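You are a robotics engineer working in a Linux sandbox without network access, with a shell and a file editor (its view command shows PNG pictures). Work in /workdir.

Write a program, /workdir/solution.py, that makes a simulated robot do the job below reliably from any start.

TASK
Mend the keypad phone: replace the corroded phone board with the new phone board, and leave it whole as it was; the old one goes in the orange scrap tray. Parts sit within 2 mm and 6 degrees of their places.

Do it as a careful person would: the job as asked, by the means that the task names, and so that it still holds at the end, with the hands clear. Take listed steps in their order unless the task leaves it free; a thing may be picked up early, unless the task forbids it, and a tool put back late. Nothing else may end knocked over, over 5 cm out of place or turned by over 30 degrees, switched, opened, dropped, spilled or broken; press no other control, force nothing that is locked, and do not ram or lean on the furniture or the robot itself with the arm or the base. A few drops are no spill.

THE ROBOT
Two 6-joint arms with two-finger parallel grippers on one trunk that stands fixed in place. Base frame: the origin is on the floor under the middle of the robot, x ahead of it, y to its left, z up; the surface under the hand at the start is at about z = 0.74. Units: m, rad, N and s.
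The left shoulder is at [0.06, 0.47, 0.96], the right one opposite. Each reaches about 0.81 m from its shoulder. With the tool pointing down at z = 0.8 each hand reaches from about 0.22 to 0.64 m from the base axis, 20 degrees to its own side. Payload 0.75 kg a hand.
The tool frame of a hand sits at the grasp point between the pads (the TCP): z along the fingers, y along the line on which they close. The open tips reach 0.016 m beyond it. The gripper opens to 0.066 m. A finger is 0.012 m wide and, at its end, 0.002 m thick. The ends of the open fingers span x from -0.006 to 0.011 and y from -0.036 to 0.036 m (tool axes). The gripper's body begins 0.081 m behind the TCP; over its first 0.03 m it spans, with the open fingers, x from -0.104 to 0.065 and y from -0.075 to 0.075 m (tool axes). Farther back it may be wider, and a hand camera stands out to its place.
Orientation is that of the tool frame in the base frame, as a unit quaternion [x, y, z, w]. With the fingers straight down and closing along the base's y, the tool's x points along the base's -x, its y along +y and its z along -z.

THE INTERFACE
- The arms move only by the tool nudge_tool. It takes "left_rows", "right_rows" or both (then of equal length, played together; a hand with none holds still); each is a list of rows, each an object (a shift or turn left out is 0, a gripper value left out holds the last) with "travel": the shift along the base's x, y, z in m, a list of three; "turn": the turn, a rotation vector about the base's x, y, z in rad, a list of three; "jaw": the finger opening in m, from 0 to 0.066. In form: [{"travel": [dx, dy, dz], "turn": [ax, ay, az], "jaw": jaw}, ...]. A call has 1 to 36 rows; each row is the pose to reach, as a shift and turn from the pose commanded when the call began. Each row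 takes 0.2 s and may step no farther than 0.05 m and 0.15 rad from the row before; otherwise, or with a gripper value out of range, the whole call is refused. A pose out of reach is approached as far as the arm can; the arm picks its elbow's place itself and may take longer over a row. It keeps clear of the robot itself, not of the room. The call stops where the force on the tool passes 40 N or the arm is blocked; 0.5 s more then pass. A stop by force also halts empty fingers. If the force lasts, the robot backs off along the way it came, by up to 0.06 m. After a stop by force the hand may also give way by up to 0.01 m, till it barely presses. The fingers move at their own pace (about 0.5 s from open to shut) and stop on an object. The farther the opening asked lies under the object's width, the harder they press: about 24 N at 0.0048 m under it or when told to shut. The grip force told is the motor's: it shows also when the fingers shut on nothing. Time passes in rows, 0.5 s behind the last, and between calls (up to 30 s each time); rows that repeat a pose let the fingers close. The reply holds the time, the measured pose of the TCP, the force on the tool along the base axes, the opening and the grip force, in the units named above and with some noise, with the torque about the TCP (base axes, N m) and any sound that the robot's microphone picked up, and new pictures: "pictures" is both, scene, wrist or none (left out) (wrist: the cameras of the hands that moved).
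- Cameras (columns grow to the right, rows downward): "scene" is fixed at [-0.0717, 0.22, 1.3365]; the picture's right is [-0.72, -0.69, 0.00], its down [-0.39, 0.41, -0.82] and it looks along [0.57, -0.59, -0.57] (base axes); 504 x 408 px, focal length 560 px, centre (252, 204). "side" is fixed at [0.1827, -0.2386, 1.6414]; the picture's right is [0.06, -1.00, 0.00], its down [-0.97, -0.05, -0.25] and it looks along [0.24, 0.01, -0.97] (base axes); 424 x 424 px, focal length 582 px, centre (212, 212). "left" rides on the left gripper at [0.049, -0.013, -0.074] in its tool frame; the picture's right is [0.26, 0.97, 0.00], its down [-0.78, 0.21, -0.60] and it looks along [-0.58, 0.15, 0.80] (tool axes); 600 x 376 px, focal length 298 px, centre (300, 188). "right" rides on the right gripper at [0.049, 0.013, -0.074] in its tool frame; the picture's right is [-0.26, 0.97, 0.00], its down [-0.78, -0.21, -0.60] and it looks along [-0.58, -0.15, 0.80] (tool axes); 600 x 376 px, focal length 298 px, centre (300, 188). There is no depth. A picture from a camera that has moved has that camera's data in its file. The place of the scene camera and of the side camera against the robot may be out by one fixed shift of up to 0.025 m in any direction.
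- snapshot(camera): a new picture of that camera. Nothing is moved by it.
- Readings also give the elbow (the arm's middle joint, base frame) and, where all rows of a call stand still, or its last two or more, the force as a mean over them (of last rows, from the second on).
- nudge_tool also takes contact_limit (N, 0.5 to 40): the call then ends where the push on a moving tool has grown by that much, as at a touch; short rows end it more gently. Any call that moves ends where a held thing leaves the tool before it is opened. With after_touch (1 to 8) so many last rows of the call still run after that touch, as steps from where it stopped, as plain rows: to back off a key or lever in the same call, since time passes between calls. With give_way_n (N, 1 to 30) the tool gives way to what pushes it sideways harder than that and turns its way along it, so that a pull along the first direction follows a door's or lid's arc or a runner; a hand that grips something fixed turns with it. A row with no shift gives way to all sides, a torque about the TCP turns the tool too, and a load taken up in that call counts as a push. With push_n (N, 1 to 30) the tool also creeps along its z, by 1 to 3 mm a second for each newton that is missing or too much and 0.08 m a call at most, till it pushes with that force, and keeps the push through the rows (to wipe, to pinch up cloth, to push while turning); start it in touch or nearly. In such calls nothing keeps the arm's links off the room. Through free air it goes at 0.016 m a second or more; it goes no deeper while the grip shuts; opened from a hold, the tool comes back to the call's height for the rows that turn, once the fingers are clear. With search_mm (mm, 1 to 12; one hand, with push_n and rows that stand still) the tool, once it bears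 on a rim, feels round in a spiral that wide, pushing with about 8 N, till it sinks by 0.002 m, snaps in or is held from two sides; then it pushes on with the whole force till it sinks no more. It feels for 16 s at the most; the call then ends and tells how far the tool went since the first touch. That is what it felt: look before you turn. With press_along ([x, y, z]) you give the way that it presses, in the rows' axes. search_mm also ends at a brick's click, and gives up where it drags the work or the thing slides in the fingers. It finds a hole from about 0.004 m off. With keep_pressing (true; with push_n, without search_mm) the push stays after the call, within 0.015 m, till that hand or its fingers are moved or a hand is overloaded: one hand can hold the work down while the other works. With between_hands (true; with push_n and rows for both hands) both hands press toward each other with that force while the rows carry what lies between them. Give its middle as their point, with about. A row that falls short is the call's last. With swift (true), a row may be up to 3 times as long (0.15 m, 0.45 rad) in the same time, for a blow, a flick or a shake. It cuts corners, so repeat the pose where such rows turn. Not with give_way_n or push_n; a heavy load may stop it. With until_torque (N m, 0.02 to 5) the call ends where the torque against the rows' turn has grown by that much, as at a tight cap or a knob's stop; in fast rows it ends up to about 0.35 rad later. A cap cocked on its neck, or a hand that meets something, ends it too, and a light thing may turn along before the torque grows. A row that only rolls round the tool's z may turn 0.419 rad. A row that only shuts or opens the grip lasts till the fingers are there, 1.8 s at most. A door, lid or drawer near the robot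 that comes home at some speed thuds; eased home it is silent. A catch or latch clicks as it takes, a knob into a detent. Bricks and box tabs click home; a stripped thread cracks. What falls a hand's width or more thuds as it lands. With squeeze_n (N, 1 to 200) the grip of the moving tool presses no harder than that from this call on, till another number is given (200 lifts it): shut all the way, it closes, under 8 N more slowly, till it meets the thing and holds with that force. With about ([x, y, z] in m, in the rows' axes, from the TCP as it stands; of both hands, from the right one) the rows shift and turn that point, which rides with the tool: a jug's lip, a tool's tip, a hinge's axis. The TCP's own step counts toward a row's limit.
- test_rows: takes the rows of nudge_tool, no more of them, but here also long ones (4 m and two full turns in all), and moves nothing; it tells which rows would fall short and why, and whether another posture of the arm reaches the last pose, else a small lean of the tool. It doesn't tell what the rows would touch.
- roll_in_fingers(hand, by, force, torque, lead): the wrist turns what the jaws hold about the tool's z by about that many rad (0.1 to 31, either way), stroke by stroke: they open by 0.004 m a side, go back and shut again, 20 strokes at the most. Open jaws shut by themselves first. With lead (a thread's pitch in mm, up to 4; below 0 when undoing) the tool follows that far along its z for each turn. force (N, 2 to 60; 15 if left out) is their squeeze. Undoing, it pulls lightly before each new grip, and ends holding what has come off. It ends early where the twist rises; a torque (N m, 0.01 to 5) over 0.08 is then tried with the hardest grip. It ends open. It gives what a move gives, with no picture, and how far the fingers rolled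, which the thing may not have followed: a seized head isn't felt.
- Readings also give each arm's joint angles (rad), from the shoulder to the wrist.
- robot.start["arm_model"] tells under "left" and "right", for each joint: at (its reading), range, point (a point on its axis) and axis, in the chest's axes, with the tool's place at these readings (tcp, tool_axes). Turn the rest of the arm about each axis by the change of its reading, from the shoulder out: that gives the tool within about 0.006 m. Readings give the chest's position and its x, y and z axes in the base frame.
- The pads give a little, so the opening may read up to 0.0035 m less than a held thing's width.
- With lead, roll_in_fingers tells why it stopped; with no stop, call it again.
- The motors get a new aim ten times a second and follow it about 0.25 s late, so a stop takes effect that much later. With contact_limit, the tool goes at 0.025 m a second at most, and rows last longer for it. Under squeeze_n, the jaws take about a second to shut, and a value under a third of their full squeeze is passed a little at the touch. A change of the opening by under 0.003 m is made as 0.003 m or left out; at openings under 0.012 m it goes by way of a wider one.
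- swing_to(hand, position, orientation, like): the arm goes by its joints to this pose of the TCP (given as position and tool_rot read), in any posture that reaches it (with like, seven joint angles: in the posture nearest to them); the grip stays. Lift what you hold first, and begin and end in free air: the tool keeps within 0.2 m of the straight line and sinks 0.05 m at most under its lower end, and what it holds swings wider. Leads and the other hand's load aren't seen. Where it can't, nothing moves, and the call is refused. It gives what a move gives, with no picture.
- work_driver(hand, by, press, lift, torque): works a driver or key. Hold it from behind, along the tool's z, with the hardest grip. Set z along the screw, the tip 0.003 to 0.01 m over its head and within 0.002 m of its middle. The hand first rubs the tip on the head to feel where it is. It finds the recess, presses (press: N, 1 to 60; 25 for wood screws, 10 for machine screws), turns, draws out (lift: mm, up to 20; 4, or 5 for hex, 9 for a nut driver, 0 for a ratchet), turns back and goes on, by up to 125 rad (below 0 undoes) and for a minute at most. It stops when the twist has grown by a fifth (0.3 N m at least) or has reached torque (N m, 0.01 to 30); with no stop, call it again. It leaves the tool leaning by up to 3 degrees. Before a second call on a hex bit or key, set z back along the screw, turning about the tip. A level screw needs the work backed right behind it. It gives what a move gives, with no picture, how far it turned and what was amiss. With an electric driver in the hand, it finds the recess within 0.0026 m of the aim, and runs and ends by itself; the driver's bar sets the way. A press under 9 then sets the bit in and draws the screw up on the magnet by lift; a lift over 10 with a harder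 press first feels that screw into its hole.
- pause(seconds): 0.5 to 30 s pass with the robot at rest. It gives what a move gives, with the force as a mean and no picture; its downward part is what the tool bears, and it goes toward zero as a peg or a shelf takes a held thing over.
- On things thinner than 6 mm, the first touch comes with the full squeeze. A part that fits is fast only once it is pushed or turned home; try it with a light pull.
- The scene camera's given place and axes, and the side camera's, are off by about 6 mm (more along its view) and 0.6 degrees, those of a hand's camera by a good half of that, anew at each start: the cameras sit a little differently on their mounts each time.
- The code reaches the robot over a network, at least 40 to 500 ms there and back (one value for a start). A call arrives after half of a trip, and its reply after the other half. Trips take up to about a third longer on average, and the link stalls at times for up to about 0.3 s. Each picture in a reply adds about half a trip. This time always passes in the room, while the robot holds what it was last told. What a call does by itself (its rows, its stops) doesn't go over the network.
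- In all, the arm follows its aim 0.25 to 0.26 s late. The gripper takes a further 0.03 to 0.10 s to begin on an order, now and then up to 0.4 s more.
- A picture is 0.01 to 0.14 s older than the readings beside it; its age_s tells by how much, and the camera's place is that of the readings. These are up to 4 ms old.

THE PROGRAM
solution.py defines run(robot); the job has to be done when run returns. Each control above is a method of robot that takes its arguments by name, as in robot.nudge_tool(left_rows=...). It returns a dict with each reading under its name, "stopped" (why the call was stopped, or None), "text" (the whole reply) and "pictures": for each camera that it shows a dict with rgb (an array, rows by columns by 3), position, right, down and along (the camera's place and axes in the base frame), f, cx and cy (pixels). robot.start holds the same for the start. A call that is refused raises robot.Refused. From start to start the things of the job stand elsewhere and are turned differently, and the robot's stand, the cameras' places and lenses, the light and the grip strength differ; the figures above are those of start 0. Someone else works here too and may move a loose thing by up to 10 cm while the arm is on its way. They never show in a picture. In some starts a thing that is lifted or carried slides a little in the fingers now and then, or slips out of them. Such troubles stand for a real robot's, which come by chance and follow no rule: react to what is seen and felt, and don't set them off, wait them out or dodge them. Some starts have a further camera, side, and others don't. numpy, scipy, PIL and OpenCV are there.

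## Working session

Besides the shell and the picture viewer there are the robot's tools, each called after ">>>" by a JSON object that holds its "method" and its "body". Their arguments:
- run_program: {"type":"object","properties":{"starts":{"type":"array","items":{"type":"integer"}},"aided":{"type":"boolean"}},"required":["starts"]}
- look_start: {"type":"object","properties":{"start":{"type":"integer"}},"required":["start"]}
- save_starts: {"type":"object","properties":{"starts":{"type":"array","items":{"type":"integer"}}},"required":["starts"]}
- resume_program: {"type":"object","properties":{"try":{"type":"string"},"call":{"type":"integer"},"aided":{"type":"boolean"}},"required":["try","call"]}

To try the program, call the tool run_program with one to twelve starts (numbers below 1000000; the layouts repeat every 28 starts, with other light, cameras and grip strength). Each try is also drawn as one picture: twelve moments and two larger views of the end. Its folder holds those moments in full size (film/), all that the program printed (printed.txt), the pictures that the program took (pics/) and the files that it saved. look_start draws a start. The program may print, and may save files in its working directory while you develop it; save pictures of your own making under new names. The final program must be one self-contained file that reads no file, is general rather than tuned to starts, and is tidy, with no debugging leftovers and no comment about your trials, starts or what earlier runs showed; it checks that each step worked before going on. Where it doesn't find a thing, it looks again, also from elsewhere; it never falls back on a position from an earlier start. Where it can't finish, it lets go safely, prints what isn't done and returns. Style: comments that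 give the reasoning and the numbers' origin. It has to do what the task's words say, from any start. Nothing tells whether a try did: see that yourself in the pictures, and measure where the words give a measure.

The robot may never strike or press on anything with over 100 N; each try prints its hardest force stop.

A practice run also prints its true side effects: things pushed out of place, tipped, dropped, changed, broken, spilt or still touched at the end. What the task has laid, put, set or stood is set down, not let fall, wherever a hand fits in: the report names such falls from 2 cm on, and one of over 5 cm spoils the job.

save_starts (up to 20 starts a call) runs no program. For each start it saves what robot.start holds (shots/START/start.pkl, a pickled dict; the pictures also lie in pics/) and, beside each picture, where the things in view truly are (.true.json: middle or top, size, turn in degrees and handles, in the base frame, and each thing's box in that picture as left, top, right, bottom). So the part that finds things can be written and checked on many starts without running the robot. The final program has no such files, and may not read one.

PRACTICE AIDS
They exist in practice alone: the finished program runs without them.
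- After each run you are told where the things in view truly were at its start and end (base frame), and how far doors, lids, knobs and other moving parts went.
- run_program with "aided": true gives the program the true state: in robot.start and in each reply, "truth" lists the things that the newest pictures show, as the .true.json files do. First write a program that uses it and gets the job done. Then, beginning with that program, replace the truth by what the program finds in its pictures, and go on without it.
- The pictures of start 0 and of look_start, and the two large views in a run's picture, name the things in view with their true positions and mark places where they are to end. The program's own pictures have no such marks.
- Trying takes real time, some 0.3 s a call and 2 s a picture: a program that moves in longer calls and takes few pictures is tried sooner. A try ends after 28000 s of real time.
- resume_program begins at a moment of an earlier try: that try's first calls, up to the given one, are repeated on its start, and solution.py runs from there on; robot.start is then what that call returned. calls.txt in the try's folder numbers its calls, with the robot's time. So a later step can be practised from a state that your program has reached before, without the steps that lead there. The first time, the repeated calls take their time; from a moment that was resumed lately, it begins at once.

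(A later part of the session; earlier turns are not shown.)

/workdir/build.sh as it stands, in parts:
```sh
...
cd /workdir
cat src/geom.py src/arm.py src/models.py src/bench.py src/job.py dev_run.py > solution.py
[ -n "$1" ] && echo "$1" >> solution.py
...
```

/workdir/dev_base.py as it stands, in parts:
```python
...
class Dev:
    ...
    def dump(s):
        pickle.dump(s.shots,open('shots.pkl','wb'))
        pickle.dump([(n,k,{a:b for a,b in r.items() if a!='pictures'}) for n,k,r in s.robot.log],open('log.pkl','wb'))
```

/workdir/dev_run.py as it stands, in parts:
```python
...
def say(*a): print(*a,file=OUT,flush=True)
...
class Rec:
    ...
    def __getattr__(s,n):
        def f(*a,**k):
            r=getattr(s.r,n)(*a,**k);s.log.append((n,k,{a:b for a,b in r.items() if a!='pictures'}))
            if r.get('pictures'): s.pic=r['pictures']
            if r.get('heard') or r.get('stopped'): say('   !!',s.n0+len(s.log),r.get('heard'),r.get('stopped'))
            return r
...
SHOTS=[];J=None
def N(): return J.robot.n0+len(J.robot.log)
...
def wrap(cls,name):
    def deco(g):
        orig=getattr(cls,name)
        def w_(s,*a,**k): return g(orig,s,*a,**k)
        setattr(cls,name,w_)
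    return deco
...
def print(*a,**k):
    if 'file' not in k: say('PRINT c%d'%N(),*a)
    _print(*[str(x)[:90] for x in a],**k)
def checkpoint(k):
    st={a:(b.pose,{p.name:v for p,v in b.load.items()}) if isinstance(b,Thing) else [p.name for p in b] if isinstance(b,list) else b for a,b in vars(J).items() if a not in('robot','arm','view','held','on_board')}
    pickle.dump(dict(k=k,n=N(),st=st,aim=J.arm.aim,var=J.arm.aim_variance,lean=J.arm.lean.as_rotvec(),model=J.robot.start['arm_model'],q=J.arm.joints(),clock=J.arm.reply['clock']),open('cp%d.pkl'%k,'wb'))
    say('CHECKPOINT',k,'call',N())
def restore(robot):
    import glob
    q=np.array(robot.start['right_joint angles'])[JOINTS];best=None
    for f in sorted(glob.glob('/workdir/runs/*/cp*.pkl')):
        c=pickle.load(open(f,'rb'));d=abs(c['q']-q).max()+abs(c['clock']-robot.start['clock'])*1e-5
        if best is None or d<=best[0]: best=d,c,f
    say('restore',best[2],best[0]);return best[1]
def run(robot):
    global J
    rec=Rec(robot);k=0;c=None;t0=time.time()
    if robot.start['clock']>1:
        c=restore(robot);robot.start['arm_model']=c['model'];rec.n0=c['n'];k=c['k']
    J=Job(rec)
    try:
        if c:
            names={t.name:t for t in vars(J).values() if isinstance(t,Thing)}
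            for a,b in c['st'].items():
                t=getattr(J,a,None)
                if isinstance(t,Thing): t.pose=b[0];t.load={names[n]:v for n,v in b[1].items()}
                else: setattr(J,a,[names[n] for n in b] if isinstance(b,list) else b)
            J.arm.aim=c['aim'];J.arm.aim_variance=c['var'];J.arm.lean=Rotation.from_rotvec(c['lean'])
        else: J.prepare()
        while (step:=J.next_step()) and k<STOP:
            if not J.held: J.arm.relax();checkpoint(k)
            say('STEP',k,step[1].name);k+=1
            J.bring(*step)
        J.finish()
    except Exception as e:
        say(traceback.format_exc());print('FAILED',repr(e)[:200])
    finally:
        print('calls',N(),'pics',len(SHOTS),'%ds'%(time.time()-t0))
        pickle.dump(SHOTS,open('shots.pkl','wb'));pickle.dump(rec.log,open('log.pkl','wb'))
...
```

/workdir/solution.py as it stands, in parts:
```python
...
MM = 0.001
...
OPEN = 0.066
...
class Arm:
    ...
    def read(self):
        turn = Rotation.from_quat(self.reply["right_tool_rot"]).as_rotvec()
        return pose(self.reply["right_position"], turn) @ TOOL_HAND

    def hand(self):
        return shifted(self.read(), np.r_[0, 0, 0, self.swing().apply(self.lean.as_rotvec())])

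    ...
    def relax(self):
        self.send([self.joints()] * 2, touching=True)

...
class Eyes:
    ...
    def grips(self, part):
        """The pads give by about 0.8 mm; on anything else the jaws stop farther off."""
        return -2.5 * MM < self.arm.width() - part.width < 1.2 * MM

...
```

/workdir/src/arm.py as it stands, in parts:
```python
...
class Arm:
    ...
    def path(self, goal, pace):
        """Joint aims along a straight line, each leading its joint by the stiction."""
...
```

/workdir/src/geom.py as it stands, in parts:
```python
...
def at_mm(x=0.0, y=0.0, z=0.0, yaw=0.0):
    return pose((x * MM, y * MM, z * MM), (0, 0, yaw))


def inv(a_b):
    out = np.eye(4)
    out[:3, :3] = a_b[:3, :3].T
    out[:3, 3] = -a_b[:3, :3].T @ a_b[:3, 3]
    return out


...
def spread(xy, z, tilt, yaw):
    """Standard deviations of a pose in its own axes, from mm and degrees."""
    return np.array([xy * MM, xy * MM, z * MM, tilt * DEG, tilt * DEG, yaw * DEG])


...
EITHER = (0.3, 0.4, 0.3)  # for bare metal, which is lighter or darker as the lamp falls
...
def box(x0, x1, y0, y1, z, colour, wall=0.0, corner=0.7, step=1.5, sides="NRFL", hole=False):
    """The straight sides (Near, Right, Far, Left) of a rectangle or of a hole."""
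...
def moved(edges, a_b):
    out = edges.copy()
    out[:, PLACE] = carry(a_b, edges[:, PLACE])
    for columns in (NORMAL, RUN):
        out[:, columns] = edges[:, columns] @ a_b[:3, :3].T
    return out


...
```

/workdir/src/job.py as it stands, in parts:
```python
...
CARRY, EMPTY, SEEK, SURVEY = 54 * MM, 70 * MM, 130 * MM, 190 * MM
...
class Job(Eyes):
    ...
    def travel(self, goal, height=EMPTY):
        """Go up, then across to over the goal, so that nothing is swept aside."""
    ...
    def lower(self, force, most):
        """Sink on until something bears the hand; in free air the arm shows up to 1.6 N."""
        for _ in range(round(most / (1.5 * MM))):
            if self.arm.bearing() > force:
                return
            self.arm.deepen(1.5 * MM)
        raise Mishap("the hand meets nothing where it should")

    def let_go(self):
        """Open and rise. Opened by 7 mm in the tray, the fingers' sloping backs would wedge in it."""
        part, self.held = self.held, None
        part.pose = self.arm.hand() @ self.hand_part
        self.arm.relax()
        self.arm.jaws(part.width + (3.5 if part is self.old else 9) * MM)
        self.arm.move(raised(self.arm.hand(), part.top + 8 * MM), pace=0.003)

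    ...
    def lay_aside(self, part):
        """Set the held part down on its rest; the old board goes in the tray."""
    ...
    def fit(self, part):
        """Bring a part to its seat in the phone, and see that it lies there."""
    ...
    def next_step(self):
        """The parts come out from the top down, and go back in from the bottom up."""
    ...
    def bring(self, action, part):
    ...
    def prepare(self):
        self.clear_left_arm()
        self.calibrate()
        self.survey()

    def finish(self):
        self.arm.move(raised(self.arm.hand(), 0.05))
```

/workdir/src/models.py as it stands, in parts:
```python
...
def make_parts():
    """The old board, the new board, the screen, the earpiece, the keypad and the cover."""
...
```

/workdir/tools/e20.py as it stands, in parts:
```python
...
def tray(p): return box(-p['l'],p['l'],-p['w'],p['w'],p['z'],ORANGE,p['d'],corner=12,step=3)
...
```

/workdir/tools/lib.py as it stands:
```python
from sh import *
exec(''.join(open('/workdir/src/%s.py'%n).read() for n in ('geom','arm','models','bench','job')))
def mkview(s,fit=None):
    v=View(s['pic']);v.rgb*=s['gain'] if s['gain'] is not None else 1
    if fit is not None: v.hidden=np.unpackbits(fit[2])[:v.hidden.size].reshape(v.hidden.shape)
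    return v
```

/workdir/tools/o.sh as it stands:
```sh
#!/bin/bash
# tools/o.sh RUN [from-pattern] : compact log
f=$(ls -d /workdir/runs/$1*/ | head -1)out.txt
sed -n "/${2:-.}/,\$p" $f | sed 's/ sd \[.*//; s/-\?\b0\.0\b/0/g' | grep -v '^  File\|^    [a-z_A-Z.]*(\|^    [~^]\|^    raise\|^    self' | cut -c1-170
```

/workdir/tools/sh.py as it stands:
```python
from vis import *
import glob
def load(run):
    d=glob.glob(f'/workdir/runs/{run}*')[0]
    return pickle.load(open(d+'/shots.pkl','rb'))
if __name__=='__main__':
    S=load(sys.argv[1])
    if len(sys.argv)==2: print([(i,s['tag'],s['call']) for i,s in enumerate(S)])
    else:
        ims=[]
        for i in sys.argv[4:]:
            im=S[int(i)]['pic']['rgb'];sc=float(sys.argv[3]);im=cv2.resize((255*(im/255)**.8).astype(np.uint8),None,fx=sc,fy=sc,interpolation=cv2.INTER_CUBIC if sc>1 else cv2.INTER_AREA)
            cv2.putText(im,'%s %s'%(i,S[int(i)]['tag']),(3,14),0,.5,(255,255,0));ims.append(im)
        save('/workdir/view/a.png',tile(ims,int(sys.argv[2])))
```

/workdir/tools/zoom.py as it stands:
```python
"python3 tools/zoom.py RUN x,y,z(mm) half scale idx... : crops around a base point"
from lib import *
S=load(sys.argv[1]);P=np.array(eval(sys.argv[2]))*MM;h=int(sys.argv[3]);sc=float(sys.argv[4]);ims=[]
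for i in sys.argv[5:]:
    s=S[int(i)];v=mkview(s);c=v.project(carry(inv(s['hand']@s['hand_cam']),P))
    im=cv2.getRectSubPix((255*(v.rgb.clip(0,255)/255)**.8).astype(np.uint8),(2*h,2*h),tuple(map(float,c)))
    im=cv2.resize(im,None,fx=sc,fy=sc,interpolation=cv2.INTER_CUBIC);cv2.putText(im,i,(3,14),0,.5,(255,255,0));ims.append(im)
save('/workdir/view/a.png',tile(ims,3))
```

```bash
cd /workdir && rm -rf src_v3 && cp -r src src_v3 && python3 - <<'EOF'
import re
p='src/job.py';s=open(p).read()
i=s.index("    def finish(self):")
s=s[:i]+'''    def work(self):
        """Eleven steps do the job; the others are for parts that have to be put in again."""
        self.prepare()
        for _ in range(24):
            step = self.next_step()
            if step is None:
                return
            self.bring(*step)

    def withdraw(self):
        """Set down what the hand still holds, and go up, clear of the work."""
        arm = self.arm
        arm.relax()
        if self.held and self.grips(self.held):
            try:
                self.lay_aside(self.held)
            except Mishap:
                if self.held:
                    self.lower(2.2, 0.15)
                    self.let_go()
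        self.held = None
        self.travel(arm.hand(), SEEK)

    def undone(self):
        parts = (self.new, *self.on_board, self.cover)
        notes = [f"the {part.name} is not in the phone" for part in parts
                 if part not in self.fitted and (part in self.removed or part is self.new)]
        if self.old not in self.removed:
            notes.append("the old board is not in the scrap tray")
        if self.cover in self.fitted and not self.snapped:
            notes.append("the front cover is not snapped home")
        return notes


def run(robot):
    job = Job(robot)
    for action in (job.work, job.withdraw):
        try:
            action()
        except (Mishap, robot.Refused) as trouble:
            print("Stopped:", trouble)
    notes = job.undone()
    print("Not done: " + "; ".join(notes) if notes else "The phone is mended and the old board is in the tray.")
'''
open(p,'w').write(s)
p='dev_run.py';s=open(p).read()
i=s.index("def run(robot):")
s=s[:i]+'''_run=run;K=0;CP=None
@wrap(Job,'__init__')
def w_jinit(o,s,robot):
    global J
    o(s,robot);J=s
@wrap(Job,'prepare')
def w_prepare(o,s):
    c=CP
    if not c: return o(s)
    names={t.name:t for t in vars(J).values() if isinstance(t,Thing)}
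    for a,b in c['st'].items():
        t=getattr(J,a,None)
        if isinstance(t,Thing): t.pose=b[0];t.load={names[n]:v for n,v in b[1].items()}
        else: setattr(J,a,[names[n] for n in b] if isinstance(b,list) else b)
    J.arm.aim=c['aim'];J.arm.aim_variance=c['var'];J.arm.lean=Rotation.from_rotvec(c['lean'])
class Halt(Exception): pass
@wrap(Job,'bring')
def w_bring(o,s,action,part):
    global K
    if not J.held: J.arm.relax();checkpoint(K)
    if K>=STOP: J.withdraw();raise Halt()
    say('STEP',K,part.name);K+=1
    return o(s,action,part)
def run(robot):
    global K,CP
    rec=Rec(robot);t0=time.time()
    if robot.start['clock']>1:
        CP=restore(robot);robot.start['arm_model']=CP['model'];rec.n0=CP['n'];K=CP['k']
    try: _run(rec)
    except Halt: pass
    except Exception as e:
        say(traceback.format_exc());print('CRASH',repr(e)[:200])
    finally:
        print('calls',N(),'pics',len(SHOTS),'%ds'%(time.time()-t0))
        pickle.dump(SHOTS,open('shots.pkl','wb'));pickle.dump(rec.log,open('log.pkl','wb'))
STOP=99
DROPS={}   # step -> distance (mm) into the first long carry at which the jaws are opened, to practise recovery
'''
s=s.replace("""            r=getattr(s.r,n)(*a,**k);""","""            drop=n=='nudge_tool' and J and J.held and K-1 in DROPS and 'right_rows' in k and np.linalg.norm(k['right_rows'][-1]['travel'][:2])>0.05
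            if drop:
                d=DROPS.pop(K-1)*MM;rows=k['right_rows'];end=np.array(rows[-1]['travel']);u=min(d/np.linalg.norm(end),1);m=max(1,round(u*(len(rows)-2)))
                tu=np.array(rows[-1]['turn']);new=[dict(travel=(end*u*(j+1)/m).tolist(),turn=(tu*u*(j+1)/m).tolist()) for j in range(m)]
                new+=[dict(travel=(end*f).tolist(),turn=(tu*f).tolist(),jaw=min(J.held.width+8*MM,OPEN)) for f in np.minimum(u+np.array([1,2,2,2])*0.025/np.linalg.norm(end),1)]
                say('DROP',J.held.name,d);k['right_rows']=new;r=s.r.nudge_tool(**k);s.log.append((n,k,{}))
                k=dict(right_rows=[dict(jaw=0.0)]*3,pictures='none')
            r=getattr(s.r,n)(*a,**k)
            if drop: r['stopped']='dropped for practice'
            """)
open(p,'w').write(s)
EOF
cat build.sh
cat > dev_x.py <<'EOF'
STOP=4
_r2=run
def run(robot):
    rng=np.random.default_rng(int(abs(robot.start['right_position'][0]*1e4+robot.start['right_position'][1]*1e6)))
    DROPS.update({1:rng.uniform(5,45),3:rng.uniform(5,45)})
    _r2(robot)
EOF
./build.sh; cat dev_x.py >> solution.py; python3 -c "import ast;ast.parse(open('solution.py').read())"
```

```text
#!/bin/bash
cd /workdir
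cat src/geom.py src/arm.py src/models.py src/bench.py src/job.py dev_run.py > solution.py
[ -n "$1" ] && echo "$1" >> solution.py
python3 -m py_compile solution.py && python3 -m pyflakes solution.py 2>/dev/null | head
```

>>> {"method": "run_program", "body": {"starts": [0,2,6,8,13,16]}}

```text
start 0: the program ran to its end; ended at 356 s after 271 calls; force stops 0; side effects: none; picture: runs/025_start0/film.png
truly, at the start (base frame, m): new phone board middle [0.441, -0.15, 0.755], turned -89.0 degrees; small phone screen middle [0.467, -0.245, 0.782], turned -90.0 degrees; black keypad middle [0.418, -0.245, 0.783], turned -90.0 degrees; red front cover middle [0.445, -0.245, 0.78], turned -90.0 degrees; scrap top [0.445, -0.05, 0.744], turned -90.0 degrees; woofer middle [0.315, 0.105, 0.756], turned -90.0 degrees; woofer middle [0.405, 0.105, 0.756], turned -90.0 degrees; orange scrap tray middle [0.445, -0.05, 0.751], turned -90.0 degrees; tweeter middle [0.49, 0.105, 0.752], turned -90.0 degrees; blue board rest middle [0.44, -0.15, 0.746], turned -89.0 degrees; grey front panel middle [0.405, 0.197, 0.748], turned -90.0 degrees; grey parts rest middle [0.43, -0.35, 0.746], turned -90.0 degrees; phone holder middle [0.445, -0.245, 0.762], turned -90.0 degrees; green parts rest middle [0.43, -0.425, 0.746], turned -90.0 degrees; phone leaflet middle [0.625, -0.274, 0.887], turned -88.0 degrees; brown speaker cabinet middle [0.405, 0.3, 0.771], turned -90.0 degrees
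truly, at the end (base frame, m): new phone board middle [0.441, -0.15, 0.755], turned -89.0 degrees; small phone screen middle [0.457, -0.35, 0.754], turned -90.0 degrees; earpiece middle [0.336, -0.287, 0.742], turned -90.0 degrees; black keypad middle [0.38, -0.35, 0.756], turned -90.0 degrees; red front cover middle [0.428, -0.425, 0.758], turned -90.0 degrees; corroded phone board middle [0.446, -0.246, 0.779], turned -91.0 degrees; scrap top [0.445, -0.05, 0.744], turned -90.0 degrees; grey parts rest middle [0.43, -0.35, 0.746], turned -90.0 degrees; green parts rest middle [0.43, -0.425, 0.746], turned -90.0 degrees; phone holder middle [0.445, -0.245, 0.762], turned -90.0 degrees; phone leaflet middle [0.625, -0.274, 0.887], turned -88.0 degrees; blue board rest middle [0.44, -0.15, 0.746], turned -89.0 degrees; woofer middle [0.315, 0.105, 0.756], turned -90.0 degrees; brown speaker cabinet middle [0.405, 0.3, 0.771], turned -90.0 degrees; grey front panel middle [0.405, 0.197, 0.748], turned -90.0 degrees; woofer middle [0.405, 0.105, 0.756], turned -90.0 degrees
a move was stopped: dropped for practice
a move was stopped: dropped for practice
the screen is not seen under the fingers
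calls 271 pics 42 238s

start 2: the program ran to its end; ended at 262 s after 209 calls; force stops 0; side effects: none; picture: runs/025_start2/film.png
truly, at the start (base frame, m): new phone board middle [0.442, -0.144, 0.755], turned -87.0 degrees; small phone screen middle [0.467, -0.245, 0.782], turned -90.0 degrees; black keypad middle [0.418, -0.245, 0.783], turned -90.0 degrees; red front cover middle [0.445, -0.245, 0.78], turned -90.0 degrees; scrap top [0.457, -0.056, 0.744], turned -81.0 degrees; woofer middle [0.315, 0.105, 0.756], turned -90.0 degrees; woofer middle [0.405, 0.105, 0.756], turned -90.0 degrees; orange scrap tray middle [0.457, -0.056, 0.751], turned -81.0 degrees; tweeter middle [0.49, 0.105, 0.752], turned -90.0 degrees; grey parts rest middle [0.43, -0.35, 0.746], turned -90.0 degrees; phone holder middle [0.445, -0.245, 0.762], turned -90.0 degrees; grey front panel middle [0.405, 0.197, 0.748], turned -90.0 degrees; green parts rest middle [0.43, -0.425, 0.746], turned -90.0 degrees; blue board rest middle [0.441, -0.144, 0.746], turned -87.0 degrees; phone leaflet middle [0.619, -0.243, 0.887], turned -89.0 degrees; brown speaker cabinet middle [0.405, 0.3, 0.771], turned -90.0 degrees
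truly, at the end (base frame, m): new phone board middle [0.442, -0.144, 0.755], turned -87.0 degrees; small phone screen middle [0.457, -0.35, 0.754], turned -90.0 degrees; earpiece middle [0.336, -0.282, 0.742], turned -90.0 degrees; black keypad middle [0.379, -0.35, 0.756], turned -90.0 degrees; red front cover middle [0.433, -0.425, 0.758], turned -90.0 degrees; corroded phone board middle [0.446, -0.245, 0.779], turned -90.0 degrees; scrap top [0.457, -0.056, 0.744], turned -81.0 degrees; grey parts rest middle [0.43, -0.35, 0.746], turned -90.0 degrees; green parts rest middle [0.43, -0.425, 0.746], turned -90.0 degrees; phone holder middle [0.445, -0.245, 0.762], turned -90.0 degrees; phone leaflet middle [0.619, -0.243, 0.887], turned -89.0 degrees; blue board rest middle [0.441, -0.144, 0.746], turned -87.0 degrees; woofer middle [0.315, 0.105, 0.756], turned -90.0 degrees; brown speaker cabinet middle [0.405, 0.3, 0.771], turned -90.0 degrees; grey front panel middle [0.405, 0.197, 0.748], turned -90.0 degrees; woofer middle [0.405, 0.105, 0.756], turned -90.0 degrees
a move was stopped: dropped for practice
a move was stopped: dropped for practice
calls 209 pics 39 172s

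start 6: the program ran to its end; ended at 424 s after 343 calls; force stops 5, the hardest at 40 N; side effects: none; picture: runs/025_start6/film.png
truly, at the start (base frame, m): new phone board middle [0.435, -0.133, 0.755], turned -94.0 degrees; small phone screen middle [0.467, -0.245, 0.782], turned -90.0 degrees; black keypad middle [0.418, -0.245, 0.783], turned -90.0 degrees; red front cover middle [0.445, -0.245, 0.78], turned -90.0 degrees; scrap top [0.445, -0.05, 0.744], turned -90.0 degrees; woofer middle [0.315, 0.105, 0.756], turned -90.0 degrees; green parts rest middle [0.43, -0.425, 0.746], turned -90.0 degrees; grey parts rest middle [0.43, -0.35, 0.746], turned -90.0 degrees; woofer middle [0.405, 0.105, 0.756], turned -90.0 degrees; orange scrap tray middle [0.445, -0.05, 0.751], turned -90.0 degrees; blue board rest middle [0.434, -0.133, 0.746], turned -94.0 degrees; phone holder middle [0.445, -0.245, 0.762], turned -90.0 degrees; tweeter middle [0.49, 0.105, 0.752], turned -90.0 degrees; grey front panel middle [0.405, 0.197, 0.748], turned -90.0 degrees; phone leaflet middle [0.624, -0.25, 0.887], turned -87.0 degrees; brown speaker cabinet middle [0.405, 0.3, 0.771], turned -90.0 degrees
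truly, at the end (base frame, m): new phone board middle [0.435, -0.133, 0.755], turned -94.0 degrees; small phone screen middle [0.454, -0.314, 0.742], turned -93.0 degrees; earpiece middle [0.334, -0.286, 0.742], turned -90.0 degrees; black keypad middle [0.381, -0.349, 0.756], turned -90.0 degrees; red front cover middle [0.428, -0.425, 0.758], turned -90.0 degrees; corroded phone board middle [0.446, -0.245, 0.779], turned -90.0 degrees; scrap top [0.445, -0.05, 0.744], turned -90.0 degrees; grey parts rest middle [0.43, -0.35, 0.746], turned -90.0 degrees; phone holder middle [0.445, -0.245, 0.762], turned -90.0 degrees; phone leaflet middle [0.624, -0.25, 0.887], turned -87.0 degrees; green parts rest middle [0.43, -0.425, 0.746], turned -90.0 degrees; blue board rest middle [0.434, -0.133, 0.746], turned -94.0 degrees; woofer middle [0.315, 0.105, 0.756], turned -90.0 degrees; brown speaker cabinet middle [0.405, 0.3, 0.771], turned -90.0 degrees; grey front panel middle [0.405, 0.197, 0.748], turned -90.0 degrees; orange scrap tray middle [0.445, -0.05, 0.751], turned -90.0 degrees
a move was stopped: dropped for practice
a move was stopped: dropped for practice
a move was stopped: stopped in row 1 (right hand): the force on the tool passed its limit 
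a move was stopped: stopped in row 1 (right hand): the force on the tool passed its limit 
a move was stopped: stopped in row 8 (right hand): the force on the tool changed by as muc
a move was stopped: stopped in row 2 (right hand): the force on the tool passed its limit 
a move was stopped: stopped in row 8 (right hand): the force on the tool changed by as muc
a move was stopped: stopped in row 5 (right hand): the force on the tool passed its limit 
a move was stopped: stopped in row 2 (right hand): the force on the tool passed its limit 
Stopped: a move was stopped: stopped in row 2 (right hand): the force on the tool passed its limit 
Not done: the new board is not in the phone; the earpiece is not in the phone; the keypad 
calls 343 pics 47 360s

start 8: the program ran to its end; ended at 692 s after 410 calls; force stops 0; side effects: none; picture: runs/025_start8/film.png
truly, at the start (base frame, m): new phone board middle [0.468, -0.137, 0.755], turned -93.0 degrees; small phone screen middle [0.467, -0.245, 0.782], turned -90.0 degrees; black keypad middle [0.418, -0.245, 0.783], turned -90.0 degrees; red front cover middle [0.445, -0.245, 0.78], turned -90.0 degrees; scrap top [0.445, -0.05, 0.744], turned -90.0 degrees; woofer middle [0.315, 0.105, 0.756], turned -90.0 degrees; woofer middle [0.405, 0.105, 0.756], turned -90.0 degrees; orange scrap tray middle [0.445, -0.05, 0.751], turned -90.0 degrees; tweeter middle [0.49, 0.105, 0.752], turned -90.0 degrees; blue board rest middle [0.467, -0.137, 0.746], turned -93.0 degrees; grey front panel middle [0.405, 0.197, 0.748], turned -90.0 degrees; green parts rest middle [0.43, -0.425, 0.746], turned -90.0 degrees; grey parts rest middle [0.43, -0.35, 0.746], turned -90.0 degrees; phone holder middle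 [0.445, -0.245, 0.762], turned -90.0 degrees; phone leaflet middle [0.626, -0.247, 0.887], turned -91.0 degrees; brown speaker cabinet middle [0.405, 0.3, 0.771], turned -90.0 degrees
truly, at the end (base frame, m): new phone board middle [0.468, -0.137, 0.755], turned -93.0 degrees; small phone screen middle [0.459, -0.284, 0.754], turned 87.0 degrees; earpiece middle [0.334, -0.285, 0.742], turned -89.0 degrees; black keypad middle [0.381, -0.352, 0.756], turned -90.0 degrees; red front cover middle [0.404, -0.425, 0.758], turned -90.0 degrees; corroded phone board middle [0.446, -0.245, 0.779], turned -90.0 degrees; scrap top [0.445, -0.05, 0.744], turned -90.0 degrees; phone leaflet middle [0.626, -0.247, 0.887], turned -91.0 degrees; phone holder middle [0.445, -0.245, 0.762], turned -90.0 degrees; blue board rest middle [0.467, -0.137, 0.746], turned -93.0 degrees; grey parts rest middle [0.429, -0.352, 0.746], turned -90.0 degrees; green parts rest middle [0.43, -0.425, 0.746], turned -90.0 degrees; orange scrap tray middle [0.445, -0.05, 0.751], turned -90.0 degrees; woofer middle [0.315, 0.105, 0.756], turned -90.0 degrees; brown speaker cabinet middle [0.405, 0.3, 0.771], turned -90.0 degrees; grey front panel middle [0.405, 0.197, 0.748], turned -90.0 degrees
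a move was stopped: dropped for practice
the keypad is not seen under the fingers
a move was stopped: dropped for practice
the screen is not found
the screen is not found
the screen lies where the hand cannot take it
the screen lies where the hand cannot take it
the screen lies where the hand cannot take it
the screen lies where the hand cannot take it
the screen lies where the hand cannot take it
Stopped: the screen lies where the hand cannot take it
Not done: the new board is not in the phone; the earpiece is not in the phone; the keypad 
calls 410 pics 108 549s

start 13: the program ran to its end; ended at 296 s after 214 calls; force stops 0; side effects: none; picture: runs/025_start13/film.png
truly, at the start (base frame, m): new phone board middle [0.395, -0.15, 0.755], turned -87.0 degrees; small phone screen middle [0.467, -0.245, 0.782], turned -90.0 degrees; black keypad middle [0.418, -0.245, 0.783], turned -90.0 degrees; red front cover middle [0.445, -0.245, 0.78], turned -90.0 degrees; scrap top [0.445, -0.05, 0.744], turned -90.0 degrees; orange scrap tray middle [0.445, -0.05, 0.751], turned -90.0 degrees; woofer middle [0.315, 0.105, 0.756], turned -90.0 degrees; woofer middle [0.405, 0.105, 0.756], turned -90.0 degrees; blue board rest middle [0.394, -0.15, 0.746], turned -87.0 degrees; tweeter middle [0.49, 0.105, 0.752], turned -90.0 degrees; grey front panel middle [0.405, 0.197, 0.748], turned -90.0 degrees; phone holder middle [0.445, -0.245, 0.762], turned -90.0 degrees; grey parts rest middle [0.43, -0.35, 0.746], turned -90.0 degrees; green parts rest middle [0.43, -0.425, 0.746], turned -90.0 degrees; brown speaker cabinet middle [0.405, 0.3, 0.771], turned -90.0 degrees; phone leaflet middle [0.626, -0.292, 0.887], turned -90.0 degrees
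truly, at the end (base frame, m): new phone board middle [0.395, -0.15, 0.755], turned -87.0 degrees; small phone screen middle [0.459, -0.351, 0.754], turned -90.0 degrees; earpiece middle [0.336, -0.291, 0.742], turned -92.0 degrees; black keypad middle [0.379, -0.351, 0.756], turned -90.0 degrees; red front cover middle [0.434, -0.425, 0.758], turned -90.0 degrees; corroded phone board middle [0.445, -0.245, 0.779], turned -90.0 degrees; scrap top [0.445, -0.05, 0.744], turned -90.0 degrees; grey parts rest middle [0.43, -0.35, 0.746], turned -90.0 degrees; green parts rest middle [0.43, -0.425, 0.746], turned -90.0 degrees; phone holder middle [0.445, -0.245, 0.762], turned -90.0 degrees; phone leaflet middle [0.626, -0.292, 0.887], turned -90.0 degrees; blue board rest middle [0.394, -0.15, 0.746], turned -87.0 degrees; woofer middle [0.315, 0.105, 0.756], turned -90.0 degrees; brown speaker cabinet middle [0.405, 0.3, 0.771], turned -90.0 degrees; grey front panel middle [0.405, 0.197, 0.748], turned -90.0 degrees; woofer middle [0.405, 0.105, 0.756], turned -90.0 degrees
a move was stopped: dropped for practice
a move was stopped: dropped for practice
the screen is not seen under the fingers
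calls 214 pics 40 199s

start 16: the program ran to its end; ended at 375 s after 311 calls; force stops 0; side effects: none; picture: runs/025_start16/film.png
truly, at the start (base frame, m): new phone board middle [0.429, -0.146, 0.755], turned -90.0 degrees; small phone screen middle [0.517, -0.245, 0.782], turned -90.0 degrees; black keypad middle [0.468, -0.245, 0.783], turned -90.0 degrees; red front cover middle [0.495, -0.245, 0.78], turned -90.0 degrees; scrap top [0.495, -0.05, 0.744], turned -90.0 degrees; woofer middle [0.365, 0.105, 0.756], turned -90.0 degrees; woofer middle [0.455, 0.105, 0.756], turned -90.0 degrees; orange scrap tray middle [0.495, -0.05, 0.751], turned -90.0 degrees; blue board rest middle [0.428, -0.146, 0.746], turned -90.0 degrees; grey front panel middle [0.455, 0.197, 0.748], turned -90.0 degrees; tweeter middle [0.54, 0.105, 0.752], turned -90.0 degrees; brown speaker cabinet middle [0.455, 0.3, 0.771], turned -90.0 degrees; grey parts rest middle [0.48, -0.35, 0.746], turned -90.0 degrees; phone holder middle [0.495, -0.245, 0.762], turned -90.0 degrees; green parts rest middle [0.48, -0.425, 0.746], turned -90.0 degrees; phone leaflet middle [0.673, -0.218, 0.887], turned -88.0 degrees
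truly, at the end (base frame, m): new phone board middle [0.429, -0.146, 0.755], turned -90.0 degrees; small phone screen middle [0.506, -0.35, 0.754], turned -91.0 degrees; earpiece middle [0.389, -0.295, 0.742], turned -91.0 degrees; black keypad middle [0.433, -0.35, 0.756], turned -90.0 degrees; red front cover middle [0.477, -0.425, 0.758], turned -91.0 degrees; corroded phone board middle [0.496, -0.245, 0.779], turned -90.0 degrees; scrap top [0.495, -0.05, 0.744], turned -90.0 degrees; grey parts rest middle [0.48, -0.35, 0.746], turned -90.0 degrees; green parts rest middle [0.48, -0.425, 0.746], turned -90.0 degrees; phone holder middle [0.495, -0.245, 0.762], turned -90.0 degrees; phone leaflet middle [0.673, -0.218, 0.887], turned -88.0 degrees; blue board rest middle [0.428, -0.146, 0.746], turned -90.0 degrees; woofer middle [0.365, 0.105, 0.756], turned -90.0 degrees; brown speaker cabinet middle [0.455, 0.3, 0.771], turned -90.0 degrees; grey front panel middle [0.455, 0.197, 0.748], turned -90.0 degrees; woofer middle [0.455, 0.105, 0.756], turned -90.0 degrees
a move was stopped: dropped for practice
a move was stopped: dropped for practice
calls 311 pics 48 249s
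```

```bash
cd /workdir && grep DROP runs/025*/out.txt | tr '\n' ' '; echo; tools/o.sh 025_start6 'DROP screen' | sed 's/ err .* b / b /' | head -50;  tools/o.sh 025_start8 'DROP screen' | grep '#\|PRINT' | grep -v BAD | head -20
```

```text
runs/025_start0/out.txt:DROP keypad 0.028126950447309937 runs/025_start0/out.txt:DROP screen 0.032317832903535876 runs/025_start13/out.txt:DROP keypad 0.03340917602390081 runs/025_start13/out.txt:DROP screen 0.031562582410326265 runs/025_start16/out.txt:DROP keypad 0.03299019015001306 runs/025_start16/out.txt:DROP screen 0.02658919543548992 runs/025_start2/out.txt:DROP keypad 0.016991061475785076 runs/025_start2/out.txt:DROP screen 0.0063377844907098035 runs/025_start6/out.txt:DROP keypad 0.018966894105741157 runs/025_start6/out.txt:DROP screen 0.01585298229823592 runs/025_start8/out.txt:DROP keypad 0.04355749881500693 runs/025_start8/out.txt:DROP screen 0.04032112611243818 
DROP screen 0.01585298229823592
   !! 204 None dropped for practice
PRINT c204 a move was stopped: dropped for practice
    jaws c206 [-0.3 -0.5 0.5|-0.2 0 0.1] w 41.0 g 0.1 b -0.9
    move c207 travel<recover [0 0 12.5|0 0 0] b -1.4 w 41.0
    move c208 travel<recover [-2.0 -0.3 -3.8|-0.1 0.5 0] b 0.8 w 41.0
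    move c209 travel<visit<locate [-0.9 -0.7 -1.7|-0.3 0.4 -0.2] b 1.0 w 41.0
  #33 c210 measure<spot<visit screen 53 0.35 BAD d [7.4 -14.7 1.7|-0.1 0.3 -2.7] hand [-7.7 16.4 12.9|0.6 -0.8 2.8]
    move c211 travel<seek<visit [0 0 58.5|0 0 0] b -1.5 w 41.0
    move c212 travel<seek<visit [1.6 0.2 0.5|0 0 0.1] b -0.3 w 41.0
  #34 c213 measure<spot<seek screen 182 0.95  d [-2.7 -6.5 0|-0.3 -0.2 -3.3] hand [2.9 8.4 129.9|0.5 -0.2 3.3]
    move c214 travel<visit<locate [-3.0 -8.9 -41.4|-0.2 0.4 -3.3] b 0.9 w 41.0
    move c215 travel<visit<locate [1.7 1.0 -19.6|-0.1 0 -0.2] b 0.7 w 41.0
  #35 c216 measure<spot<visit screen 191 1.00  d [-0.3 0.4 0.1|0.1 0.1 0] hand [-0.5 -1.3 67.5|0.3 0.1 -0.1]
    move c217 pick<remove [0.7 1.0 -57.7|-0.3 -0.1 0.1] b 3.5 w 46.9
  #36 c218 measure<sight<pick screen 166 0.87  d [-0.2 0 -0.1|-0.1 0.1 0.1] hand [0.9 1.3 10.7|-0.2 0 0]
    settle 12 calls [0.9 1.3 2.9|-0.2 0 0] -> [1.2 1.2 2.7|-0.1 0 0.1] b 13.3
    move c231 pick<remove [-1.2 -1.2 -9.0|0.1 0 -0.1] b 26.3 w 46.3
   !! 237 None stopped in row 1 (right hand): the force on the tool passed its limit at 40 N (the reading
PRINT c237 a move was stopped: stopped in row 1 (right hand): the force on the tool passed its limit 
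    move c239 travel<recover [0 0 57.6|0 0 0] b -1.3 w 47.0
    move c240 travel<recover [0.3 -0.3 1.8|0 -0.1 0.2] b -0.3 w 47.0
    move c241 travel<visit<locate [-2.0 -0.5 0.3|0.4 0.4 -0.7] b -0.1 w 47.0
  #37 c242 measure<spot<visit screen 191 1.00  d [0.4 0.1 0.2|0.1 0 0] hand [-0.7 -2.0 66.3|-0.1 0.2 0.2]
    move c243 pick<remove [0.9 1.7 -56.5|0 -0.3 -0.2] b 6.1 w 46.7
  #38 c244 measure<sight<pick screen 167 0.87  d [-0.5 -0.1 -0.3|-0.1 0 0.1] hand [0.1 -1.5 10.5|0.2 0.2 -0.3]
    settle 12 calls [0 -1.5 2.7|0.2 0.2 -0.3] -> [0.7 -1.0 2.7|0.1 0 0.3] b 14.0
    move c257 pick<remove [-0.7 1.0 -9.0|-0.1 0 -0.3] b 23.2 w 45.6
   !! 259 None stopped in row 1 (right hand): the force on the tool passed its limit at 40 N (the reading
PRINT c259 a move was stopped: stopped in row 1 (right hand): the force on the tool passed its limit 
    move c261 travel<recover [0 0 57.8|0 0 0] b -1.1 w 47.0
    move c262 travel<recover [0.7 -0.2 2.0|0 -0.3 0.2] b -0.2 w 47.0
    move c263 travel<visit<locate [-2.5 2.3 -0.7|0.4 0.5 -0.4] b 0.5 w 47.0
  #39 c264 measure<spot<visit screen 191 1.00  d [0.6 0 0.4|0.1 0 -0.1] hand [0.3 -1.0 68.5|0.2 -0.1 0.4]
   !! 265 None stopped in row 8 (right hand): the force on the tool changed by as much as was asked; the 
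PRINT c265 a move was stopped: stopped in row 8 (right hand): the force on the tool changed by as muc
    move c267 travel<recover [0 0 57.7|0 0 0] b -1.5 w 47.0
    move c268 travel<recover [0.5 -0.1 2.6|0 -0.5 0] b 0 w 47.0
    move c269 travel<visit<locate [0.6 0.5 -0.3|0.6 -0.1 -0.5] b 0.3 w 47.0
  #40 c270 measure<spot<visit screen 188 0.98  d [-0.3 -0.3 -0.3|0 0 0.1] hand [1.7 0.2 68.7|0.2 -0.2 -0.3]
    move c271 pick<remove [-1.6 -0.3 -58.9|-0.2 0.2 0.3] b 1.1 w 47.0
  #41 c272 measure<sight<pick screen 166 0.87  d [-0.5 0.4 -0.2|-0.1 0 -0.1] hand [0.5 -1.0 10.6|0 -0.1 0]
    settle 12 calls [0.4 -0.9 2.8|0 -0.1 0] -> [0.8 -0.7 2.5|0.2 -0.3 0.4] b 15.0
    move c285 pick<remove [-0.8 0.7 -8.8|-0.2 0.3 -0.4] b 21.5 w 45.9
   !! 290 None stopped in row 2 (right hand): the force on the tool passed its limit at 40 N (the reading
PRINT c290 a move was stopped: stopped in row 2 (right hand): the force on the tool passed its limit 
    move c292 travel<recover [0 0 58.0|0 0 0] b -1.2 w 47.0
    move c293 travel<recover [0.5 0.3 1.0|0.1 0.1 -0.2] b -1.2 w 47.0
    move c294 travel<visit<locate [-1.9 2.2 -0.7|-0.3 0.3 0.4] b -0.1 w 47.0
  #42 c295 measure<spot<visit screen 191 1.00  d [0.5 0 0.1|0 0 0.1] hand [-0.8 2.0 69.3|0.4 -0.1 0]
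PRINT c232 a move was stopped: dropped for practice
PRINT c275 the screen is not found
  #65 c303 measure<spot<seek screen 49 0.82  d [-48.7 114.2 0.5|1.2 -2.2 -178.2] hand [-85.6 192.8 122.7|-1.9 -1.8 -1.9]
  #73 c324 measure<spot<seek screen 39 0.76  d [-37.1 26.9 -1.2|-0.8 -0.3 -1.4] hand [137.2 63.8 129.5|0.5 -1.0 1.1]
PRINT c364 the screen is not found
  #107 c398 measure<spot<seek screen 27 0.87  d [-120.4 -99.3 -0.1|-0.2 -0.8 -90.7] hand [-98.6 59.7 91.3|-1.3 -0.6 -88.7]
PRINT c398 the screen lies where the hand cannot take it
PRINT c401 the screen lies where the hand cannot take it
PRINT c403 the screen lies where the hand cannot take it
PRINT c405 the screen lies where the hand cannot take it
PRINT c407 the screen lies where the hand cannot take it
PRINT c407 Stopped: the screen lies where the hand cannot take it
PRINT c410 Not done: the new board is not in the phone; the earpiece is not in the phone; the keypad 
PRINT c410 calls 410 pics 108 549s
```

```bash
cd /workdir/tools && python3 zoom.py 025_start8 459,-284,756 110 2.2 38 39 40 41 42 43
```

```text
(no output)
```

View /workdir/view/a.png

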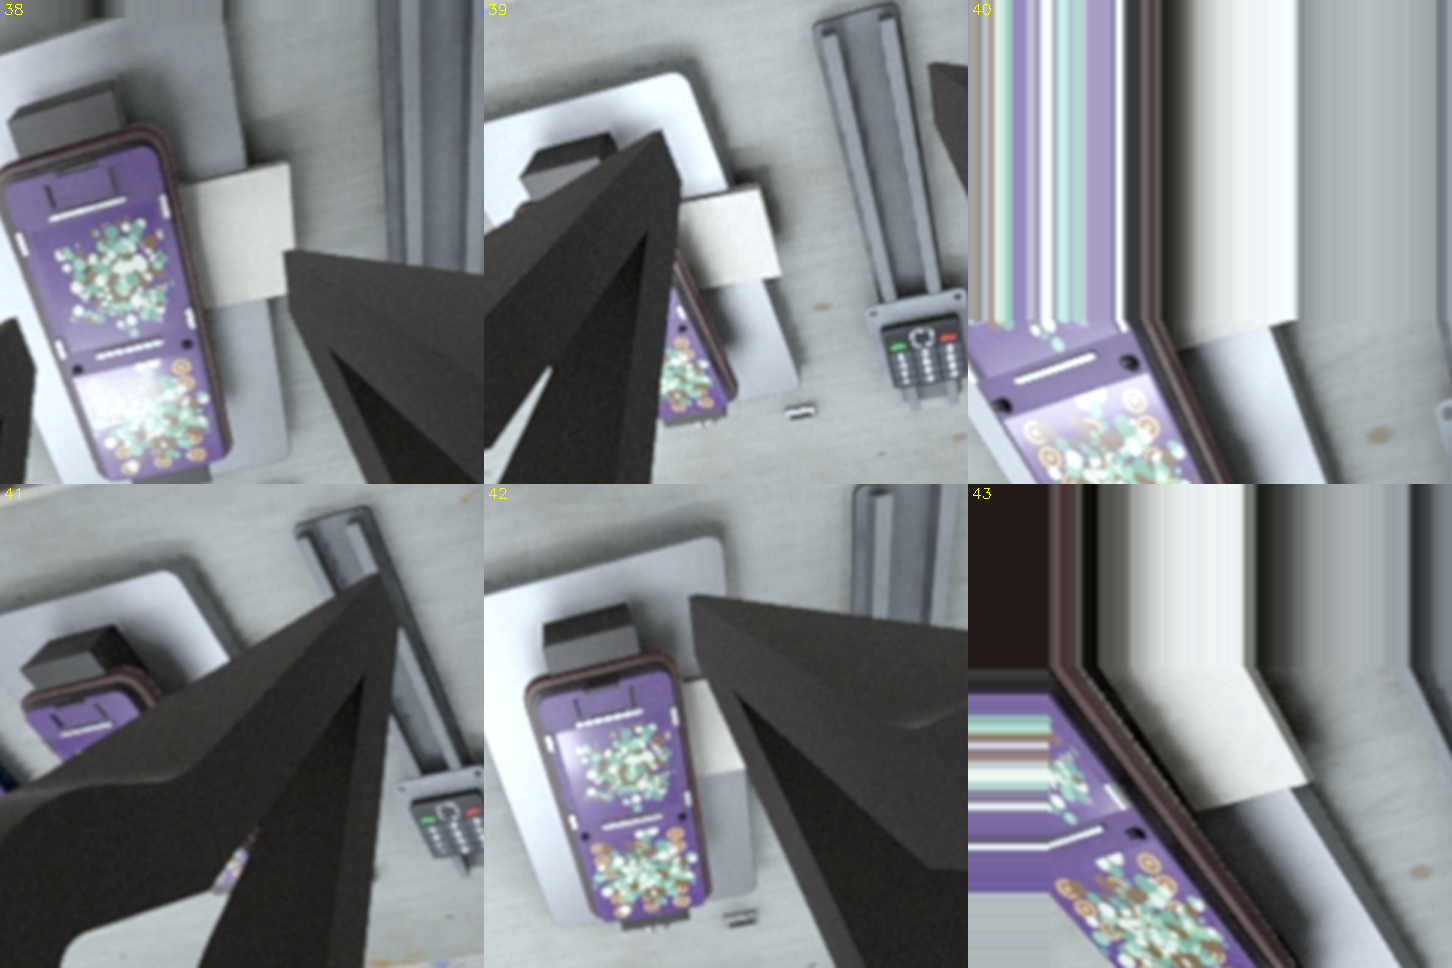

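```bash
cd /workdir/tools && cat > earz.py <<'EOF'
from lib import *
import glob,os
outer=lambda a,b,c=EITHER: np.vstack([box(-a,a,-b,b,44.6,c,corner=.8,step=st,sides=sd) for st,sd in ((1.2,'NF'),(.55,'RL'))])
part=make_parts()[3]
O=moved(moved(outer(4,8),at_mm(49.9)),inv(part.seat));G=part.edges
for run in sorted(glob.glob('/workdir/runs/02[345]_*')):
    S=load(os.path.basename(run));o=[]
    for i,s in enumerate(S):
        for f in s['fits']:
            if len(f[0])!=48: continue
            T=s['hand']@s['hand_cam']@f[1]
            if T[2,3]>0.755 or not any(k in s['tag'] for k in('lay_aside<remove','sight','visit<locate')) or 'set_down' in s['tag']: continue
            v=mkview(s,f);r=[]
            for E in (G,O,np.vstack([G,O])):
                g=v.fit(E,f[1],spread(5,8,.1,5),reaches=(4,3,2,2,2));r.append(((inv(f[1])@g.pose)[2,3]*1e3,g.share))
            o.append('d%d %+.1f %+.1f %+.1f(%.2f)'%(np.linalg.norm(f[1][:3,3])*1e3,r[0][0],r[1][0],r[2][0],r[1][1]))
    print(os.path.basename(run)[-7:],' | '.join(o[:4]))
EOF
python3 earz.py
```

```text
start10 d114 -2.0 -7.7 -7.0(1.00) | d169 -4.1 -9.8 -9.4(1.00) | d113 -1.4 -7.0 -6.2(1.00) | d105 -1.4 -6.3 -5.9(1.00)
_start5 d111 +0.6 -7.4 -6.9(0.83) | d166 +0.8 -10.8 -9.0(1.00) | d111 +1.1 -7.4 -6.9(0.83) | d103 +1.1 -6.5 -6.0(0.88)
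_start6 d112 -0.2 -8.5 -7.9(0.79) | d167 -0.2 -11.6 -9.8(1.00) | d112 -0.4 -8.4 -7.7(0.88) | d105 -0.2 -8.0 -7.6(0.81)
_start7 d106 -0.7 -7.6 -7.1(1.00) | d161 -2.4 -9.9 -9.1(1.00) | d106 +0.0 -1.5 -3.9(0.31) | d159 -0.3 -0.9 -0.9(0.04)
_start8 d113 -3.1 -7.0 -6.8(1.00) | d167 -5.4 -8.8 -8.9(1.00) | d111 -3.0 -6.9 -6.5(1.00) | d103 -2.5 -6.0 -5.7(1.00)
_start9 d105 +0.6 -1.6 -1.2(0.79) | d159 -0.9 -6.8 -4.7(1.00) | d106 +1.1 -1.7 -1.0(0.92) | d98 +0.6 -2.2 -1.2(0.96)
start11 d110 -4.6 -7.9 -7.9(1.00) | d162 -6.0 -8.6 -8.6(1.00) | d107 -3.8 -7.8 -7.7(1.00) | d100 -3.6 -7.3 -7.3(1.00)
start12 d116 -0.6 -8.0 -7.2(0.94) | d170 -1.1 -10.9 -9.5(1.00) | d110 -0.4 -8.3 -7.9(0.96) | d105 +0.0 -7.1 -6.5(0.92)
start13 d110 -2.6 -7.3 -6.9(1.00) | d164 -4.5 -9.3 -9.1(1.00) | d109 -2.3 -7.1 -6.9(0.98) | d102 -2.1 -6.5 -6.1(1.00)
start14 d160 -3.6 +2.3 -3.8(0.35) | d156 +3.1 -5.3 +3.0(0.98) | d116 +2.2 +2.5 +1.8(0.62) | d158 +2.3 +3.9 +3.7(0.81)
start15 d105 -0.0 -7.1 -6.6(0.88) | d160 -0.0 -10.5 -9.0(1.00) | d103 +0.2 -7.0 -6.4(0.98) | d95 +0.3 -6.0 -5.7(0.81)
start16 d112 -2.4 -7.9 -7.4(1.00) | d164 -3.4 -10.2 -9.6(1.00) | d112 -1.8 -8.3 -7.7(1.00) | d105 -1.6 -7.3 -6.7(1.00)
start17 d112 -2.5 -7.9 -7.4(1.00) | d167 -4.4 -10.3 -9.9(1.00) | d110 -2.5 -7.9 -7.4(1.00) | d103 -2.2 -7.1 -6.7(0.98)
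start18 d108 -1.9 -8.0 -7.5(1.00) | d161 -3.6 -10.3 -9.6(1.00) | d107 -2.0 -8.0 -7.3(1.00) | d99 -1.7 -6.8 -6.4(0.96)
_start0 d103 -2.8 -7.3 -7.0(1.00)
start13 d111 -2.8 -6.8 -6.6(1.00)
start16 d112 -1.9 -8.1 -7.6(1.00)
_start2 d106 -3.0 -7.7 -7.5(1.00)
_start6 d115 -0.9 -8.4 -8.0(0.85)
_start8 d112 -3.5 -7.7 -7.3(1.00)
```

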